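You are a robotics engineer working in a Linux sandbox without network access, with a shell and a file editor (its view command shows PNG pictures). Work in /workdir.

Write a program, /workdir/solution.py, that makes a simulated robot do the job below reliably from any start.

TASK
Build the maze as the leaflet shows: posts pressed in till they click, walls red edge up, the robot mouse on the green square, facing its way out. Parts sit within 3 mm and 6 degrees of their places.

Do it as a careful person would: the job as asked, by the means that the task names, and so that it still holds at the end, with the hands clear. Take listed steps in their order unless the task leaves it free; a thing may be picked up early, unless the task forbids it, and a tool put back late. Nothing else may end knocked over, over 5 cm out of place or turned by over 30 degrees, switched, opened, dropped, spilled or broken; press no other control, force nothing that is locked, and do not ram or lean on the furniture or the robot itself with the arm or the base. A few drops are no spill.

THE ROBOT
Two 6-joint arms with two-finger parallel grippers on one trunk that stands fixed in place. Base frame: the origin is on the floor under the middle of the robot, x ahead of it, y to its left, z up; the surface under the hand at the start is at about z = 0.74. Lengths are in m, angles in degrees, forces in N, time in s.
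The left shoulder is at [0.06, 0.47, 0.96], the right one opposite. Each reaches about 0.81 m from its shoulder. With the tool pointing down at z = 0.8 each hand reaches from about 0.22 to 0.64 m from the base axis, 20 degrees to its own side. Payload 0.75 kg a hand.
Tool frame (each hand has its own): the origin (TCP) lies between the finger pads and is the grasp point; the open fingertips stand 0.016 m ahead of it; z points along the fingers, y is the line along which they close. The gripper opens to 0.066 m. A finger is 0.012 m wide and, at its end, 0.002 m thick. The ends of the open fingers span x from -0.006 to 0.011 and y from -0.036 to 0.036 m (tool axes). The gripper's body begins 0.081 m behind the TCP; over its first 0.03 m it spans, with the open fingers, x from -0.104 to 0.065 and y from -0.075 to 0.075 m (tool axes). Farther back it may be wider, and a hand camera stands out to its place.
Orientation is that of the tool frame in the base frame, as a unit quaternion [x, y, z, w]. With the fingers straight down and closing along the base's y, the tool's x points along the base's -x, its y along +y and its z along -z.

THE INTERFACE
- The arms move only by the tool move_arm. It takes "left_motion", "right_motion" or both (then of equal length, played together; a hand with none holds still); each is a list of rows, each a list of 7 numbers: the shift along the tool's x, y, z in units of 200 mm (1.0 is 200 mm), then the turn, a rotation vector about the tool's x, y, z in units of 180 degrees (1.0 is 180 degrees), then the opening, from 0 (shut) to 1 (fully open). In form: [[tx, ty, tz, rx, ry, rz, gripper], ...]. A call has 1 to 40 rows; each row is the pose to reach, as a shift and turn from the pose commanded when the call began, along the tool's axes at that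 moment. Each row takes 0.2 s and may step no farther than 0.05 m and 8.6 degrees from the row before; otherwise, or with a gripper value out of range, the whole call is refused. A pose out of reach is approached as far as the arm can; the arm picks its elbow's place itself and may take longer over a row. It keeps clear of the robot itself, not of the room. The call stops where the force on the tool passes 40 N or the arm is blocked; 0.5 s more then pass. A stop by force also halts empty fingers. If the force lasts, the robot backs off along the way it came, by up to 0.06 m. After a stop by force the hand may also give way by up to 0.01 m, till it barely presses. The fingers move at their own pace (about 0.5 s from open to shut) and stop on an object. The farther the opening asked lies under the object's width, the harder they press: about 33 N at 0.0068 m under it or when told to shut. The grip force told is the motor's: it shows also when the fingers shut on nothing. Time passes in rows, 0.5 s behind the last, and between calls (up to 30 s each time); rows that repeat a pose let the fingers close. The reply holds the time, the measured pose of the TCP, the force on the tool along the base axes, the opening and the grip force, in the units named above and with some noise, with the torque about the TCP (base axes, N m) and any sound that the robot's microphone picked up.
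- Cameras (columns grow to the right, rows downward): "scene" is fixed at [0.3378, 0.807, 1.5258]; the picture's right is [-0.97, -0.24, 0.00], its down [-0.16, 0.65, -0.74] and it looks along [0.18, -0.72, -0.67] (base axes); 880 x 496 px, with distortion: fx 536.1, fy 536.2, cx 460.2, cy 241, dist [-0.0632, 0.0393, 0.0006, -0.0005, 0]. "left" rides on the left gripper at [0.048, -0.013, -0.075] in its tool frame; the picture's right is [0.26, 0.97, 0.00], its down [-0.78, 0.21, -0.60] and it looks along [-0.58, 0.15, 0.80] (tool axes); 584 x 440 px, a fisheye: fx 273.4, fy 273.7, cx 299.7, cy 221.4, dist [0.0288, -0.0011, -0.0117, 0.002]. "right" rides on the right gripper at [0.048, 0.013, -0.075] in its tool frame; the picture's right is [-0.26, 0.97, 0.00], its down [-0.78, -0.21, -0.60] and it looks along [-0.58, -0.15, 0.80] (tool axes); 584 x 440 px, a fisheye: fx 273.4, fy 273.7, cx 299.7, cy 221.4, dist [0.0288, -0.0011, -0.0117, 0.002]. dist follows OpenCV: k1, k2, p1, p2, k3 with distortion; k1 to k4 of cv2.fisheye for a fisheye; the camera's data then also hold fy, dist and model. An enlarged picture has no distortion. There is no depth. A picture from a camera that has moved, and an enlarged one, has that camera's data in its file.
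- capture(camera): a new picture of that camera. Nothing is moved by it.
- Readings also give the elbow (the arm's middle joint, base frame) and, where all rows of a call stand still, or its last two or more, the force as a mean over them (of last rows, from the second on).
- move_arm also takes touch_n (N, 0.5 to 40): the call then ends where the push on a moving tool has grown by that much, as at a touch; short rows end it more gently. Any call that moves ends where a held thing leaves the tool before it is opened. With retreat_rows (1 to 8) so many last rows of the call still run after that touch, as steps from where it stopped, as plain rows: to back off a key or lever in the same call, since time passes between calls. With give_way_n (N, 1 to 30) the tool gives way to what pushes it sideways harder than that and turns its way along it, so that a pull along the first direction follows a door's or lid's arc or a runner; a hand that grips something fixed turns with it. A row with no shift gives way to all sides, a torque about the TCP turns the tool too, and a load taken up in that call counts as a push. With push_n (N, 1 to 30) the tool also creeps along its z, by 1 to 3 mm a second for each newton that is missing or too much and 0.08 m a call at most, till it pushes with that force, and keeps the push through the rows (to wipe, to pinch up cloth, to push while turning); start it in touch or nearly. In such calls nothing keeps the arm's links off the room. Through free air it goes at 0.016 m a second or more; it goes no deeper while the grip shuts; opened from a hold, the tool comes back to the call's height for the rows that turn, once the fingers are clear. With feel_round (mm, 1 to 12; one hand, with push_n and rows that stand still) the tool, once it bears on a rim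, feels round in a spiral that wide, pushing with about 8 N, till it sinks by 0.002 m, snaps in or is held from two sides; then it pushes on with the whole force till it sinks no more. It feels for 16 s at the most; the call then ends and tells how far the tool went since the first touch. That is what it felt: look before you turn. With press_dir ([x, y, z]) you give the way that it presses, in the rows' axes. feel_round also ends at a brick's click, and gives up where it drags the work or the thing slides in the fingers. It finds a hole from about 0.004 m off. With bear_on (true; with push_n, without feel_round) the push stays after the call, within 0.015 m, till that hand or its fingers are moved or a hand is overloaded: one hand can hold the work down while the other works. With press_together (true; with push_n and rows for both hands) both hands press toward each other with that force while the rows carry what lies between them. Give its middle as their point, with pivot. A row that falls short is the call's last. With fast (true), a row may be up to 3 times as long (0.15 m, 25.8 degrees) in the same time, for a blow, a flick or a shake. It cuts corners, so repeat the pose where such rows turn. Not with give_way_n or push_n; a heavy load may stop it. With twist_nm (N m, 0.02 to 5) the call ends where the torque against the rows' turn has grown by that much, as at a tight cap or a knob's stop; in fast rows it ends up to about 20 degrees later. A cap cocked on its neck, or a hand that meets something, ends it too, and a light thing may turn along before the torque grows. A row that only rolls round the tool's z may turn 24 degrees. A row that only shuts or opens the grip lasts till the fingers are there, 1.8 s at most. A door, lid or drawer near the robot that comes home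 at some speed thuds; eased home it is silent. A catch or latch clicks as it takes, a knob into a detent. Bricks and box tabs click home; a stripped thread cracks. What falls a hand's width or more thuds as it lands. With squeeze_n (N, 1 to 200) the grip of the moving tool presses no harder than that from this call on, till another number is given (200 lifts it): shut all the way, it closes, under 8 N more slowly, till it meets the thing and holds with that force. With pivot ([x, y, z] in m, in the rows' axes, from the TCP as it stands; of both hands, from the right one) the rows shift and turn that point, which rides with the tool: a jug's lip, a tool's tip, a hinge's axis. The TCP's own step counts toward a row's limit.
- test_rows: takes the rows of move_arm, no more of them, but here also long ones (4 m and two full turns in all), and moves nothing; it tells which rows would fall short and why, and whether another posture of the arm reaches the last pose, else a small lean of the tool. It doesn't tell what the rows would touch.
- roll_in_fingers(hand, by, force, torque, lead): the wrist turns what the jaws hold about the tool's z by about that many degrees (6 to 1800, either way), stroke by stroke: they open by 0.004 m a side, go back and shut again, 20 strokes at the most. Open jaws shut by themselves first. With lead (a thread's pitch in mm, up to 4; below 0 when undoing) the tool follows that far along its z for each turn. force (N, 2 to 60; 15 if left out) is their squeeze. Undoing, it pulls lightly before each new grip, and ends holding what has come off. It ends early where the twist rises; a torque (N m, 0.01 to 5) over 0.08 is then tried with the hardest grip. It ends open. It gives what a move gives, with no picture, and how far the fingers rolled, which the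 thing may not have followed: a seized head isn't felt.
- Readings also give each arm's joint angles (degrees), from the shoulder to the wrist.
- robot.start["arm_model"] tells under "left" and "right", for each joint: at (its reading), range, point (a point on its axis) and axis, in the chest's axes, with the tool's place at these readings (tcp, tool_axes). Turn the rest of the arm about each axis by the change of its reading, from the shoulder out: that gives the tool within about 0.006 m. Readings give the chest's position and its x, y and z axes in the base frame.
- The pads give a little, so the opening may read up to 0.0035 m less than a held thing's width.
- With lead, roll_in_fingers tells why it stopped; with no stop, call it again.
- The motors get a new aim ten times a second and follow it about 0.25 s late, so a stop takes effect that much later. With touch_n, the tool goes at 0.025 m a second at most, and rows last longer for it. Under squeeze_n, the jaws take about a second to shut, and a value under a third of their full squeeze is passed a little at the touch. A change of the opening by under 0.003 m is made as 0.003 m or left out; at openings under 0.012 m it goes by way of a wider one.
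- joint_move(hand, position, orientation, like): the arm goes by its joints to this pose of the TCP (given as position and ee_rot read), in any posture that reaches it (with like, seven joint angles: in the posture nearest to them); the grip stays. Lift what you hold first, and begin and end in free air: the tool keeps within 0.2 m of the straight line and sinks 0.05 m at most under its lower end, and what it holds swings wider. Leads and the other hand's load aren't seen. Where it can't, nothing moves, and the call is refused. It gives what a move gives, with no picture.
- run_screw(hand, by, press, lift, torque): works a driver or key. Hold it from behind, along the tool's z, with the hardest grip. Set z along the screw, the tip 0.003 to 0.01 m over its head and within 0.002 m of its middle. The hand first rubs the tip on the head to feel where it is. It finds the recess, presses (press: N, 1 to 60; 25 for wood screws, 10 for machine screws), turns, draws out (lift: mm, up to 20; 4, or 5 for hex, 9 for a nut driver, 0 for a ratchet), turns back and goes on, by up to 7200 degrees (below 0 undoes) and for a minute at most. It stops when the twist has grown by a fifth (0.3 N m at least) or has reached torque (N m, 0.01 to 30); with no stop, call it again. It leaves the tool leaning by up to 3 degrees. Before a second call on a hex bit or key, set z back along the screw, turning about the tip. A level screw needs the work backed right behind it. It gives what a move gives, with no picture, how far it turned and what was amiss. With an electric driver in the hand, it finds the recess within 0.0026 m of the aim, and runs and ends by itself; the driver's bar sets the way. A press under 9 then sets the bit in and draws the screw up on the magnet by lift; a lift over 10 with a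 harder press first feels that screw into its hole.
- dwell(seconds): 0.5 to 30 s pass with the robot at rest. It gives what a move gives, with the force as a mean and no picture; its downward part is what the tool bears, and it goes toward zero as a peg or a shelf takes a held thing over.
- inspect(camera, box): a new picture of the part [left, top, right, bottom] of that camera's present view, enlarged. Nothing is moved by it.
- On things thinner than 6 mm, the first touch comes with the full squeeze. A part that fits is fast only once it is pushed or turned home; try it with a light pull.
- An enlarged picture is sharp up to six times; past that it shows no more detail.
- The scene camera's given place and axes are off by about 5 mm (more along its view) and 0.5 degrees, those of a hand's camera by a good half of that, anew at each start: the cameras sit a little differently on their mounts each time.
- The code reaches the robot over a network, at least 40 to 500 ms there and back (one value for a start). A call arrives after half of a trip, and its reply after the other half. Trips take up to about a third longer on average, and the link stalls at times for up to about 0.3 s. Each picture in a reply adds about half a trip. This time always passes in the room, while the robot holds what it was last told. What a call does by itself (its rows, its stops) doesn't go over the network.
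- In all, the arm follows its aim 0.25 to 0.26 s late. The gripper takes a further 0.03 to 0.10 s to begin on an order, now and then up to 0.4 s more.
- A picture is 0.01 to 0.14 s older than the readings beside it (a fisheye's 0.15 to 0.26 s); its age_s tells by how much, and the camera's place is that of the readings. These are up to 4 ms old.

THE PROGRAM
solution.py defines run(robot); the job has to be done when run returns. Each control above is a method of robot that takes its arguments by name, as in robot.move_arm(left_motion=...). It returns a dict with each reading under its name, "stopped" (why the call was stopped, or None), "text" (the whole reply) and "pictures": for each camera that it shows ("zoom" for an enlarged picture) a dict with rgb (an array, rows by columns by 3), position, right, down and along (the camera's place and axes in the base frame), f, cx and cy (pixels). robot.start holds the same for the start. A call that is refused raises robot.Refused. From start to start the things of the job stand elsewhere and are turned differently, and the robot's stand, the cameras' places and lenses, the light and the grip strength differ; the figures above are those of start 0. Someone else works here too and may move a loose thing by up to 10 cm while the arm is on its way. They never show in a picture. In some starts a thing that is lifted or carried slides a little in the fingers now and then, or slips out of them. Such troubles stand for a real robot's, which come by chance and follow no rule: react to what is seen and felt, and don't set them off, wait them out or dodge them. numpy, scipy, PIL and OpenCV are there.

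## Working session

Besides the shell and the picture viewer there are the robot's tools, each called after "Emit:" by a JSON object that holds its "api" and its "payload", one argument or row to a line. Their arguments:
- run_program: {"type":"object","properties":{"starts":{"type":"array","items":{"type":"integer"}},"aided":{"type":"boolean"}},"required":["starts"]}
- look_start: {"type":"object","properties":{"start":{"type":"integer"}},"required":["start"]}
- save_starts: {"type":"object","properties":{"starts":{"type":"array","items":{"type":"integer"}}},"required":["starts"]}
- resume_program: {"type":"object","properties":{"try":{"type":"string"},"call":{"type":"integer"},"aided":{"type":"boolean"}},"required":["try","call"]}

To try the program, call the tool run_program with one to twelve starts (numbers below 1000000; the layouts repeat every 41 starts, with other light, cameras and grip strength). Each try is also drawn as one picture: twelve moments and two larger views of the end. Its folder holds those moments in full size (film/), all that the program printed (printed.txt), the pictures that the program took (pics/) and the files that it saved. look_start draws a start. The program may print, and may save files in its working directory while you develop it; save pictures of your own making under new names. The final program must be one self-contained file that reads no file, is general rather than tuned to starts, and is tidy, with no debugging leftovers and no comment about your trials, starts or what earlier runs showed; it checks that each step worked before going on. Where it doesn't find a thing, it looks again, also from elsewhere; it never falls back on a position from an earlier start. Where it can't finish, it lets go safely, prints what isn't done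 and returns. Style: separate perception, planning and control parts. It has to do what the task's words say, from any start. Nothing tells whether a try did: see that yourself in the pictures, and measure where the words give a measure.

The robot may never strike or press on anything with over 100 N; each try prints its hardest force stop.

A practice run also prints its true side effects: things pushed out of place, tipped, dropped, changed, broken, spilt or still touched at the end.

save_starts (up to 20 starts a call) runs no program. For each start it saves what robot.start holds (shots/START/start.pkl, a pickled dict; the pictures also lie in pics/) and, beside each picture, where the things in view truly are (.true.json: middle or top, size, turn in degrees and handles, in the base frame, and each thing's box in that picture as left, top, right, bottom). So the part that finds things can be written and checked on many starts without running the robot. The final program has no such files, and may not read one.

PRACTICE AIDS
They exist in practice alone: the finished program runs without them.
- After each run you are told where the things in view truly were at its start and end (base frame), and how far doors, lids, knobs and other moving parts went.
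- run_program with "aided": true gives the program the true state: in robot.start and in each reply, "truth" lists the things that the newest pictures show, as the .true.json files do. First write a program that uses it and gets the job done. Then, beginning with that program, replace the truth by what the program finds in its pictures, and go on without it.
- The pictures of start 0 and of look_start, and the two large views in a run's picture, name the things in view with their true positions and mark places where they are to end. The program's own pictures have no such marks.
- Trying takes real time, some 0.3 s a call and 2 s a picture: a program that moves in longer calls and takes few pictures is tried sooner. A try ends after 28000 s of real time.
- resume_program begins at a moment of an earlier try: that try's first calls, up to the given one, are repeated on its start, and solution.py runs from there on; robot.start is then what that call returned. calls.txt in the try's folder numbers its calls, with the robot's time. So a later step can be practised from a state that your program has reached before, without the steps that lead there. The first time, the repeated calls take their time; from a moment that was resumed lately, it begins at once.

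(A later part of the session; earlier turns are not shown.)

Emit:
{"api": "run_program", "payload": {
  "starts": [10,18,19,14],
  "aided": true
}}

```text
start 10: the program ran to its end; ended at 1049 s after 690 calls; force stops 0; side effects: none; picture: runs/062_start10/film.png
truly, at the start (base frame, m): maze wall middle [0.4, -0.308, 0.76], turned -112.0 degrees; maze wall middle [0.464, -0.343, 0.76], turned -73.0 degrees; maze wall middle [0.533, -0.335, 0.76], turned -82.0 degrees; maze wall middle [0.6, -0.311, 0.76], turned -91.0 degrees; maze wall middle [0.636, -0.265, 0.76], turned -101.0 degrees; maze wall middle [0.729, -0.27, 0.76], turned -115.0 degrees; goal beacon middle [0.645, 0.265, 0.77], turned 90.0 degrees; robot mouse middle [0.673, 0.364, 0.756], turned -52.0 degrees; maze post middle [0.455, 0.325, 0.768], turned -90.0 degrees; maze post middle [0.505, 0.325, 0.768], turned -90.0 degrees; maze post middle [0.555, 0.325, 0.768], turned -90.0 degrees; maze post middle [0.455, 0.275, 0.768], turned -90.0 degrees; maze post middle [0.505, 0.275, 0.768], turned -90.0 degrees; maze post middle [0.555, 0.275, 0.768], turned -90.0 degrees
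truly, at the end (base frame, m): maze wall middle [0.606, -0.044, 0.772], turned -90.0 degrees; maze wall middle [0.47, 0.09, 0.772], turned 0.0 degrees; maze wall middle [0.605, 0.135, 0.772], turned -90.0 degrees; maze wall middle [0.515, 0.045, 0.772], turned -90.0 degrees; maze wall middle [0.65, 0.001, 0.772], turned -180.0 degrees; maze wall middle [0.56, -0.089, 0.772], turned 180.0 degrees; goal beacon middle [0.65, -0.045, 0.77], turned 9.0 degrees; robot mouse middle [0.47, 0.134, 0.768], turned -91.0 degrees; maze post middle [0.515, 0.09, 0.768], turned -1.0 degrees; maze post middle [0.515, 0.0, 0.768], turned -90.0 degrees; maze post middle [0.515, -0.09, 0.768], turned -87.0 degrees; maze post middle [0.605, 0.0, 0.768], turned -180.0 degrees; maze post middle [0.605, 0.09, 0.768], turned 0.0 degrees; maze post middle [0.605, -0.09, 0.768], turned 179.0 degrees
wall from (1, 1) to (2, 1): the wall has slid in the fingers
The maze is built.

start 18: the program ran to its end; ended at 831 s after 421 calls; force stops 0; side effects: none; picture: runs/062_start18/film.png
truly, at the start (base frame, m): maze wall middle [0.42, -0.285, 0.76], turned -64.0 degrees; maze wall middle [0.478, -0.304, 0.76], turned -79.0 degrees; maze wall middle [0.545, -0.316, 0.76], turned -95.0 degrees; maze wall middle [0.6, -0.318, 0.76], turned -94.0 degrees; maze wall middle [0.64, -0.26, 0.76], turned -95.0 degrees; maze wall middle [0.727, -0.256, 0.76], turned -95.0 degrees; goal beacon middle [0.645, 0.265, 0.77], turned 90.0 degrees; robot mouse middle [0.651, 0.392, 0.756], turned -64.0 degrees; maze post middle [0.455, 0.325, 0.768], turned -90.0 degrees; maze post middle [0.505, 0.325, 0.768], turned -90.0 degrees; maze post middle [0.555, 0.325, 0.768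], turned -90.0 degrees; maze post middle [0.455, 0.275, 0.768], turned -90.0 degrees; maze post middle [0.505, 0.275, 0.768], turned -90.0 degrees; maze post middle [0.555, 0.275, 0.768], turned -90.0 degrees
truly, at the end (base frame, m): maze wall middle [0.42, -0.285, 0.76], turned -64.0 degrees; maze wall middle [0.478, -0.304, 0.76], turned -79.0 degrees; maze wall middle [0.545, -0.316, 0.76], turned -95.0 degrees; maze wall middle [0.6, -0.318, 0.76], turned -94.0 degrees; maze wall middle [0.64, -0.26, 0.76], turned -95.0 degrees; maze wall middle [0.727, -0.256, 0.76], turned -95.0 degrees; goal beacon middle [0.645, 0.265, 0.77], turned 90.0 degrees; robot mouse middle [0.651, 0.392, 0.756], turned -64.0 degrees; maze post middle [0.455, 0.325, 0.768], turned -90.0 degrees; maze post middle [0.505, 0.325, 0.768], turned -90.0 degrees; maze post middle [0.605, 0.0, 0.768], turned -180.0 degrees; maze post middle [0.505, 0.275, 0.768], turned -90.0 degrees; maze post middle [0.605, -0.09, 0.768], turned -91.0 degrees
post at (3, 1): the post has slid in the fingers
post at (3, 1): the post has slid in the fingers
post at (3, 1): the post has slid in the fingers
post at (3, 1): the post has slid in the fingers
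post at (3, 1): the post is not where it was put
Giving up: no hand gets at the post
Not done: post at (3, 1), post at (1, 2), post at (2, 1), post at (1, 1), wall from (0, 2) to (1, 2), wall from (1, 1) to (2, 1), wall from (1, 0) to (1, 1), wall from (2, 2) to (2, 3), wall from (2, 2) to (3, 2), wall from (3, 1) to (3, 2), beacon on the gold square, mouse on the green square

start 19: the program ran to its end; ended at 1547 s after 841 calls; force stops 0; side effects: none; picture: runs/062_start19/film.png
truly, at the start (base frame, m): maze wall middle [0.407, -0.276, 0.76], turned -107.0 degrees; maze wall middle [0.499, -0.313, 0.76], turned -99.0 degrees; maze wall middle [0.549, -0.269, 0.76], turned -97.0 degrees; maze wall middle [0.59, -0.323, 0.76], turned -93.0 degrees; maze wall middle [0.637, -0.343, 0.76], turned -79.0 degrees; maze wall middle [0.685, -0.268, 0.76], turned -94.0 degrees; goal beacon middle [0.645, 0.265, 0.77], turned 90.0 degrees; robot mouse middle [0.731, 0.302, 0.756], turned -70.0 degrees; maze post middle [0.455, 0.325, 0.768], turned -90.0 degrees; maze post middle [0.505, 0.325, 0.768], turned -90.0 degrees; maze post middle [0.555, 0.325, 0.768], turned -90.0 degrees; maze post middle [0.455, 0.275, 0.768], turned -90.0 degrees; maze post middle [0.505, 0.275, 0.768], turned -90.0 degrees; maze post middle [0.555, 0.275, 0.768], turned -90.0 degrees
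truly, at the end (base frame, m): maze wall middle [0.65, 0.001, 0.772], turned -180.0 degrees; maze wall middle [0.47, 0.09, 0.772], turned 0.0 degrees; maze wall middle [0.605, 0.135, 0.772], turned -90.0 degrees; maze wall middle [0.515, 0.045, 0.772], turned -90.0 degrees; maze wall middle [0.605, -0.044, 0.772], turned -90.0 degrees; maze wall middle [0.56, -0.09, 0.772], turned -180.0 degrees; goal beacon middle [0.65, -0.045, 0.77], turned -6.0 degrees; robot mouse middle [0.471, 0.136, 0.768], turned -92.0 degrees; maze post middle [0.515, 0.09, 0.768], turned 0.0 degrees; maze post middle [0.515, 0.0, 0.768], turned -90.0 degrees; maze post middle [0.515, -0.09, 0.768], turned -90.0 degrees; maze post middle [0.605, 0.0, 0.768], turned -179.0 degrees; maze post middle [0.605, 0.09, 0.768], turned 0.0 degrees; maze post middle [0.605, -0.09, 0.768], turned -179.0 degrees
wall from (3, 1) to (3, 2): the wall has slid in the fingers
The maze is built.

start 14: the program ran to its end; ended at 1166 s after 801 calls; force stops 0; side effects: none; picture: runs/062_start14/film.png
truly, at the start (base frame, m): maze wall middle [0.389, -0.177, 0.76], turned -71.0 degrees; maze wall middle [0.401, -0.297, 0.76], turned -66.0 degrees; maze wall middle [0.538, -0.324, 0.76], turned -67.0 degrees; maze wall middle [0.583, -0.285, 0.76], turned -91.0 degrees; maze wall middle [0.635, -0.295, 0.76], turned -96.0 degrees; maze wall middle [0.726, -0.324, 0.76], turned -106.0 degrees; goal beacon middle [0.645, 0.265, 0.77], turned 90.0 degrees; robot mouse middle [0.769, 0.262, 0.756], turned -69.0 degrees; maze post middle [0.455, 0.325, 0.768], turned -90.0 degrees; maze post middle [0.505, 0.325, 0.768], turned -90.0 degrees; maze post middle [0.555, 0.325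, 0.768], turned -90.0 degrees; maze post middle [0.455, 0.275, 0.768], turned -90.0 degrees; maze post middle [0.505, 0.275, 0.768], turned -90.0 degrees; maze post middle [0.555, 0.275, 0.768], turned -90.0 degrees
truly, at the end (base frame, m): maze wall middle [0.605, 0.135, 0.772], turned -90.0 degrees; maze wall middle [0.65, 0.0, 0.772], turned -179.0 degrees; maze wall middle [0.515, 0.045, 0.772], turned 90.0 degrees; maze wall middle [0.47, 0.09, 0.772], turned 0.0 degrees; maze wall middle [0.606, -0.044, 0.772], turned -90.0 degrees; maze wall middle [0.56, -0.089, 0.772], turned 180.0 degrees; goal beacon middle [0.65, -0.045, 0.77], turned -10.0 degrees; robot mouse middle [0.472, 0.134, 0.768], turned -90.0 degrees; maze post middle [0.515, 0.09, 0.768], turned -2.0 degrees; maze post middle [0.515, 0.0, 0.768], turned -90.0 degrees; maze post middle [0.515, -0.09, 0.768], turned -89.0 degrees; maze post middle [0.605, 0.0, 0.768], turned -180.0 degrees; maze post middle [0.605, 0.09, 0.768], turned 0.0 degrees; maze post middle [0.605, -0.09, 0.768], turned 180.0 degrees
post at (3, 2): the post has slid in the fingers
post at (3, 1): the post has slid in the fingers
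The maze is built.
```

```bash
cd /workdir; n=$(grep -n "CHECKPOINT built" runs/062_start18/trace.txt | tail -1 | cut -d: -f1); tail -n +$n runs/062_start18/trace.txt | grep -v "CHECK\|way \|down\|draw\|  from\|fix\|recheck" | sed -E 's/board ([0-9]+ [0-9]+) \[[^]]*\]/board \1/' | cut -c1-185 | head -150
```

```text
[177 p55] == TAKE post [ -5.02 325.23   0.  ] l lean 40 hd -89 roll 0 J2 45 J4 48 J5 61 [ 0.  0. 30.] skew 0.00 cost 0.35
[179 p56] locate post 165 178 [ -6.19 324.63   0.51] moved [-1.17 -0.61  0.51 -0.36 -0.02 -0.87] TRUE d [ 1.2  0.3 -0. ] dyaw 0.0 tilt 0/0.4
[184 p56] clasp 13.30 14.00 [-10.75   0.71   3.3 ] [ 0.1  -0.19 -0.03]
[188 p57] examine 147 170 slip [-0.42 -0.76 -0.77  0.37 -0.4  -0.23] board 55 103 at [ -7.76 324.97  46.76] TRUE d [ 1.2 -0.1 -0.3] dyaw -0.3 tilt 2/2.2
[188 p57] == PUT post relay [-45.    0.    1.5] l lean 40 hd -89 roll 0 J2 59 J4 43 J5 49 cost 6.98
[190 p58] examine 149 169 slip [0.   0.06 0.14 0.08 0.24 0.15] board 117 135 at [-52.01   3.91  23.73] TRUE d [ 0.  -0.9 -0.2] dyaw 0.3 tilt 1/0.2
[190 p58]  twist [-0.22  0.11  0.29]
[194 p58]    feel [-2.  0.] [-1.3   0.32 -0.47] [-15.3   -2.99   4.3 ]
[195 p58]    feel [-0.8  0. ] [-1.13 -0.1  -3.17] [-17.98  -3.74   3.  ]
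[196 p58]    sink [-45.7    0.55   0.81] [-17.4  14.    5.3]
[197 p58]    sink [-45.71   0.55   0.81] [-17.7  12.9   6.2]
[198 p58] release
[201 p59] check post 167 178 [-45.28   1.32   2.55] moved [-0.28  1.32  2.55 -0.18 -0.13 -0.22] TRUE d [ 0.3 -1.4 -1. ] dyaw -0.8 tilt 0/0.2
[201 p59] == TAKE post [-45.28   1.32   2.55] r lean 40 hd 90 roll -0 J2 59 J4 46 J5 52 [ 0.  0. 30.] skew 0.00 cost 0.87
[205 p60] locate post 171 178 [-45.41  -0.62   2.12] moved [-0.14 -1.94 -0.42  0.42  0.11 -0.4 ] TRUE d [ 0.4  0.7 -0.6] dyaw -0.4 tilt 0/0.2
[210 p60] clasp 13.30 14.00 [-13.41  -9.94   3.85] [ 0.41  0.91 -0.1 ]
[214 p61] examine 143 169 slip [ 2.74  0.27 -0.38  0.78 -0.42 -0.27] board 207 231 at [-46.99  -0.87  47.14] TRUE d [-0.1  0.7 -0.6] dyaw 0.0 tilt 1/0.7
[214 p61] == PUT post goal [-45.  -90.    1.5] r lean 40 hd 91 roll 1 J2 49 J4 52 J5 51 cost 0.17
[216 p62] examine 145 171 slip [ 0.07 -0.03 -0.07 -0.08  0.04  0.04] board 120 150 at [-51.35 -92.85  26.64] TRUE d [ 0.4  0.8 -0.1] dyaw -0.9 tilt 1/0.2
[216 p62]  twist [0.09 0.19 0.12]
[220 p62]    feel [-2.  0.] [-1.42  0.07 -1.16] [-15.02   2.54   3.5 ]
[221 p62]    feel [-1.42  0.07] [-0.37 -0.59 -1.49] [-15.05   1.4    5.8 ]
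[222 p62]    feel [0.13 0.  ] [-0.21 -0.66 -1.52] [-17.33   2.24   5.7 ]
[223 p62]    feel [1.13 0.  ] [ 1.   -0.52 -1.52] [-18.19   2.3    6.3 ]
[224 p62]    feel [2.13 0.  ] [ 1.89 -0.38 -1.14] [-19.01   2.72   6.9 ]
[225 p62]    feel [3.13 0.  ] [ 2.45  0.09 -1.33] [-19.4    2.26   7.9 ]
[228 p63] examine 150 174 slip [ 1.55  1.43 -1.36 -2.12  3.4   1.04] board 111 152 at [-52.08 -93.89  23.98] TRUE d [ 0.4  0.9 -0.4] dyaw -0.6 tilt 5/4.3
[228 p63]  twist [ 3.54 -2.36 -0.55]
[230 p64] examine 150 174 slip [ 0.12  0.01 -0.07 -0.04  0.21 -0.09] board 127 162 at [-51.49 -91.7   24.42] TRUE d [ 0.5  0.7 -0.9] dyaw -1.0 tilt 0/0.1
[230 p64]  twist [ 0.08 -0.05 -0.02]
[234 p64]    feel [-2.  0.] [-0.06 -0.23 -0.42] [-12.61   2.65   5.  ]
[235 p64]    feel [0.44 0.  ] [ 2.22 -0.85 -0.14] [-11.72   1.53   4.9 ]
[236 p64]    feel [2.72 0.  ] [ 5.04 -1.42 -0.22] [-13.26   2.8    5.  ]
[239 p65] examine 148 174 slip [-0.01 -0.04  0.05 -0.02  0.01 -0.13] board 126 167 at [-52.95 -91.49  25.05] TRUE d [-0.1  0.6 -0.5] dyaw -0.2 tilt 0/0.2
[239 p65]  twist [-0.21 -0.11 -0.22]
[243 p65]    feel [-2.  0.] [-0.98  0.34 -1.3 ] [-8.69  1.71  4.2 ]
[244 p65]    feel [-0.98  0.34] [-0.57  0.19 -1.82] [-16.07   2.34   5.4 ]
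[245 p65]    feel [-0.57  0.19] [-0.52  0.2  -1.83] [-17.16   1.81   6.9 ]
[246 p65]    feel [0.43 0.  ] [-0.28  0.25 -1.78] [-17.77   2.32   7.1 ]
[247 p65]    feel [1.43 0.  ] [ 0.72  0.72 -1.68] [-18.89   2.85   7.4 ]
[248 p65]    feel [2.43 0.  ] [ 1.38  1.26 -1.78] [-19.63   2.42   8.  ]
[249 p65]    feel [3.43 0.  ] [ 1.63  1.42 -1.7 ] [-20.19   3.01   7.2 ]
[252 p66] examine 150 174 slip [ 1.57  0.57 -1.72 -0.36  3.51  0.89] board 128 165 at [-52.67 -93.74  25.22] TRUE d [ 0.3  0.8 -0.7] dyaw -0.7 tilt 5/3.7
[252 p66] TROUBLE the post has slid in the fingers
[253 p66] == PUT post goal [-45.  -90.    1.5] r lean 47 hd -2 roll -2 J2 46 J4 -62 J5 42 cost 1.48
[255 p67] examine 134 174 slip [ 0.28 -0.14 -0.01  0.48  0.42  0.18] board 189 196 at [-51.09 -95.87  25.73] TRUE d [ 1.  -0.2 -0.2] dyaw -0.5 tilt 1/0.6
[255 p67]  twist [ 0.25 -0.52  0.46]
[259 p67]    feel [-2.  0.] [-0.74 -0.56 -0.84] [-9.03 -1.36  4.3 ]
[260 p67]    feel [-0.74 -0.56] [-0.03 -0.47 -1.12] [-12.62  -1.78   6.2 ]
[261 p67]    feel [0.47 0.  ] [ 1.06 -0.4  -1.27] [-13.89  -1.12   6.4 ]
[262 p67]    feel [1.56 0.  ] [ 1.42 -0.3  -1.26] [-13.8   -1.32   6.6 ]
[263 p67]    feel [2.56 0.  ] [ 2.44  0.1  -1.33] [-15.14  -0.6    6.4 ]
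[266 p68] examine 138 179 slip [ 0.68 -0.68 -6.92  1.93  8.96  0.47] board 188 194 at [-54.51 -96.2   27.38] TRUE d [ 3.1 -0.1 -4.7] dyaw 2.1 tilt 4/8.9
[266 p68] TROUBLE the post has slid in the fingers
[270 p68] == PUT post relay [-45.    0.    1.5] r lean 56 hd 91 roll -1 J2 60 J4 73 J5 51 cost 8.15
[272 p69] examine 139 178 slip [ 1.3  -1.03  2.94  1.94  1.38  0.09] board 219 274 at [-50.18  -1.99  23.11] TRUE d [-0.6  1.6 -1.6] dyaw 3.6 tilt 6/1.8
[272 p69]  twist [1.47 0.98 1.64]
[274 p70] examine 144 184 slip [-0.12 -0.2   4.15 -0.37 -0.53  0.05] board 219 291 at [-53.36   0.1   22.57] TRUE d [-0.7 -1.9  0.9] dyaw 3.6 tilt 7/0.8
[274 p70] TROUBLE the post has slid in the fingers
[275 p70] == PUT post relay [-45.    0.    1.5] r lean 57 hd 93 roll -1 J2 60 J4 74 J5 53 cost 9.18
[277 p71] examine 148 181 slip [ 0.16  0.25 -4.    0.46  0.8   0.31] board 213 268 at [-53.53  -6.73  22.49] TRUE d [-0.5  1.5 -1. ] dyaw 4.4 tilt 7/0.9
[277 p71] TROUBLE the post has slid in the fingers
[281 p71] == PUT post relay [-45.    0.    1.5] r lean 58 hd 94 roll -1 J2 61 J4 74 J5 54 cost 12.47
[283 p72] examine 147 185 slip [ 0.11 -0.24  3.86 -0.52  1.09 -0.13] board 222 297 at [-52.32  -0.31  23.37] TRUE d [-0.7 -2.   1.1] dyaw 3.4 tilt 7/1.0
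[283 p72]  twist [ 1.02 -0.1  -0.55]
[287 p72]    feel [-2.  0.] [-1.36  0.09 -2.38] [-13.84   2.13   4.3 ]
[288 p72]    feel [-1.36  0.09] [-0.48  0.34 -2.46] [-15.18   2.5    5.9 ]
[289 p72]    feel [0.02 0.  ] [ 0.66 -0.27 -2.56] [-15.8    3.57   6.2 ]
[290 p72]    feel [1.16 0.  ] [ 1.96  0.37 -2.36] [-18.13   4.23   6.3 ]
[291 p72]    feel [2.46 0.  ] [ 3.17  1.13 -2.24] [-16.95   2.31   7.6 ]
[294 p73] examine 156 185 slip [-0.04  0.14 -0.08 -0.11 -0.48  0.2 ] board 238 323 at [-51.92  -0.83  24.15] TRUE d [-0.2 -2.   1.4] dyaw 4.0 tilt 8/0.7
[294 p73]  twist [-0.58 -0.36 -0.02]
[298 p73]    feel [-2.  0.] [-1.57 -0.02 -1.71] [-13.26   2.83   4.6 ]
[299 p73]    feel [-1.57 -0.02] [-0.88 -0.05 -2.46] [-13.11   3.68   5.5 ]
[300 p73]    feel [-0.88 -0.05] [-0.16 -0.27 -2.27] [-14.81   3.56   6.2 ]
[301 p73]    feel [0.34 0.  ] [ 0.89 -0.21 -2.17] [-14.53   3.56   6.2 ]
[302 p73]    feel [1.39 0.  ] [ 1.9   0.05 -2.06] [-16.23   3.01   6.1 ]
[303 p73]    feel [2.4 0. ] [ 2.75  0.84 -2.26] [-17.5    3.59   6.1 ]
[304 p73]    feel [3.4 0. ] [ 3.69  1.48 -1.67] [-16.22   4.     5.3 ]
[307 p74] examine 155 186 slip [ 0.25  0.07 -0.46 -0.05  0.54  0.14] board 237 314 at [-53.42  -3.01  23.74] TRUE d [-0.6 -2.1  0.8] dyaw 3.9 tilt 8/0.4
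[307 p74]  twist [ 0.39 -0.19 -0.08]
[311 p74]    feel [-2.  0.] [-1.62  0.31 -0.47] [-14.3    4.07   4.2 ]
[312 p74]    feel [-1.  0.] [-0.78  0.17 -1.55] [-14.52   3.44   5.7 ]
[313 p74]    feel [-0.78  0.17] [ 0.56 -0.18 -2.03] [-14.38   3.72   5.1 ]
[314 p74]    feel [1.06 0.  ] [ 1.71 -0.18 -1.96] [-15.29   4.65   5.4 ]
[315 p74]    feel [2.21 0.  ] [ 3.05  0.12 -1.98] [-16.63   4.74   6.2 ]
[318 p75] examine 153 185 slip [-0.34 -0.05  0.25  0.19 -1.96 -0.15] board 239 323 at [-52.29  -1.01  24.66] TRUE d [-0.7 -1.5  0.8] dyaw 3.9 tilt 8/2.0
[318 p75]  twist [-1.98  0.06 -0.09]
[322 p75]    feel [-2.  0.] [-2.3   0.51 -1.95] [-11.86   2.52   5.5 ]
[323 p75]    feel [-2.3   0.51] [-1.95  0.43 -2.15] [-10.87   2.51   4.9 ]
[324 p75]    feel [-1.3  0. ] [-1.13  0.   -3.35] [-12.97   4.51   5.1 ]
[325 p75]    sink [-44.77  -1.38   2.77] [-11.   -5.9   5.4]
[326 p75]    sink [-44.82  -1.39   2.76] [-12.8  -9.    7. ]
[327 p75]    sink [-44.52  -1.07   2.73] [-15.6 -10.4   9.3]
[328 p75]    sink [-44.29  -0.23   1.98] [-12.4 -10.6   9.4]
[329 p75] TEXT move_arm None ['heard: thud, thud']
[329 p75] release
[332 p76] check post 72 148 [-44.78  -1.8   36.76] moved [ 0.22 -1.8  36.76 -3.15  0.04 -0.56] TRUE d [ 89.8   1.  -36.2] dyaw 0.6 tilt 0/3.2
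[336 p78] scrutinise post 2 93 367 sure 0.38 [-53.99  -1.26  38.89] False TRUE d [95.6  0.9 -7.8] dyaw -1.6 tilt 0/167.3
[336 p78] TROUBLE the post is not where it was put
[341 p79] survey [-45.   0.] True
[343 p80] survey [-45.   0.] True
[345 p81] scrutinise post 2 87 133 sure 0.01 [-135.02   92.15    6.57] False TRUE d [179.6 -76.7   9.4] dyaw -1.4 tilt 0/90.0
[347 p82] scrutinise post 3 167 250 sure 0.06 [-134.85   88.16    9.6 ] False TRUE d [179.6 -72.7   6.6] dyaw -0.8 tilt 0/90.8
[349 p83] scrutinise post 4 195 327 sure 0.05 [-134.78   83.48    8.93] False TRUE d [179.6 -68.    7.1] dyaw -0.7 tilt 0/90.0
[351 p84] survey [0. 0.] True
[353 p85] survey [-80. 110.] True
[355 p86] scrutinise post 2 154 325 sure 0.14 [161.61 228.45  16.45] False TRUE d [-218.1   61.7    2.4] dyaw 1.8 tilt 0/100.7
[357 p87] scrutinise post 2 130 396 sure 0.02 [-130.34  244.54   13.32] False TRUE d [59.8 30.5  2.5] dyaw 1.4 tilt 0/89.3
[361 p88] survey [ -80. -110.] True
[365 p89] survey [ 80. 110.] True
[367 p90] scrutinise post 2 171 394 sure 0.13 [155.   227.61  26.81] False TRUE d [-209.5   62.9  -10.7] dyaw 0.8 tilt 0/90.6
[371 p91] survey [  80. -110.] True
[375 p92] survey [-220.    0.] True
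[379 p93] scrutinise post 2 144 339 sure 0.54 [-156.27 -151.04   42.08] False TRUE d [195.8  56.4 -12.3] dyaw -1.0 tilt 0/152.4
[383 p94] scrutinise post 2 106 157 sure 0.08 [-135.64  127.64    6.97] False TRUE d [ 80.8 162.9   9. ] dyaw 0.6 tilt 0/89.9
[385 p95] scrutinise post 3 70 114 sure 0.02 [-136.04   91.89    7.27] False TRUE d [ 81.1 167.6   8.7] dyaw -0.4 tilt 0/90.0
[387 p96] scrutinise post 4 169 306 sure 0.04 [-135.85   91.88    7.48] False TRUE d [ 80.8 167.6   8.5] dyaw 0.1 tilt 0/89.8
[389 p97] survey [-300.  110.] True
[393 p98] survey [-300. -110.] True
[395 p99] scrutinise post 2 171 330 sure 0.32 [-122.03 -188.07   28.84] False TRUE d [179.8  99.3  -4.1] dyaw -0.1 tilt 0/124.1
[397 p100] scrutinise post 3 187 517 sure 2.9861927e-05 [-101.94 -194.22    8.53] False TRUE d [162.4 104.6   7.2] dyaw -2.5 tilt 0/89.2
[399 p101] survey [   0. -290.] True
[401 p102] scrutinise post 2 145 384 sure 0.48 [ -72.13 -213.68   48.73] False TRUE d [108.2 119.4 -20.8] dyaw 11.7 tilt 0/140.1
[403 p103] scrutinise post 2 163 388 sure 0.25 [ -87.97 -204.22   21.63] False TRUE d [148.4 114.4  -4.6] dyaw -28.1 tilt 0/93.7
[405 p104] survey [-160. -270.] True
[407 p105] scrutinise post 2 132 302 sure 0.09 [-104.89 -196.27    7.27] False TRUE d [165.4 107.1   8.8] dyaw -3.9 tilt 0/90.4
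[411 p106] survey [  0. 300.] True
[413 p107] scrutinise post 2 158 381 sure 0.32 [ 67.13 251.04   6.93] False TRUE d [-122.5    8.5    9.2] dyaw 1.5 tilt 0/90.4
[415 p108] scrutinise post 2 155 405 sure 0.03 [203.83 235.89  25.4 ] False TRUE d [-248.7   38.3    2.3] dyaw -32.7 tilt 0/139.2
[417 p109] survey [-160.  300.] True
[419 p110] scrutinise post 2 157 215 sure 0.35 [-105.47  186.     13.24] True TRUE d [65.9 89.   3.9] dyaw -5.1 tilt 0/94.3
```

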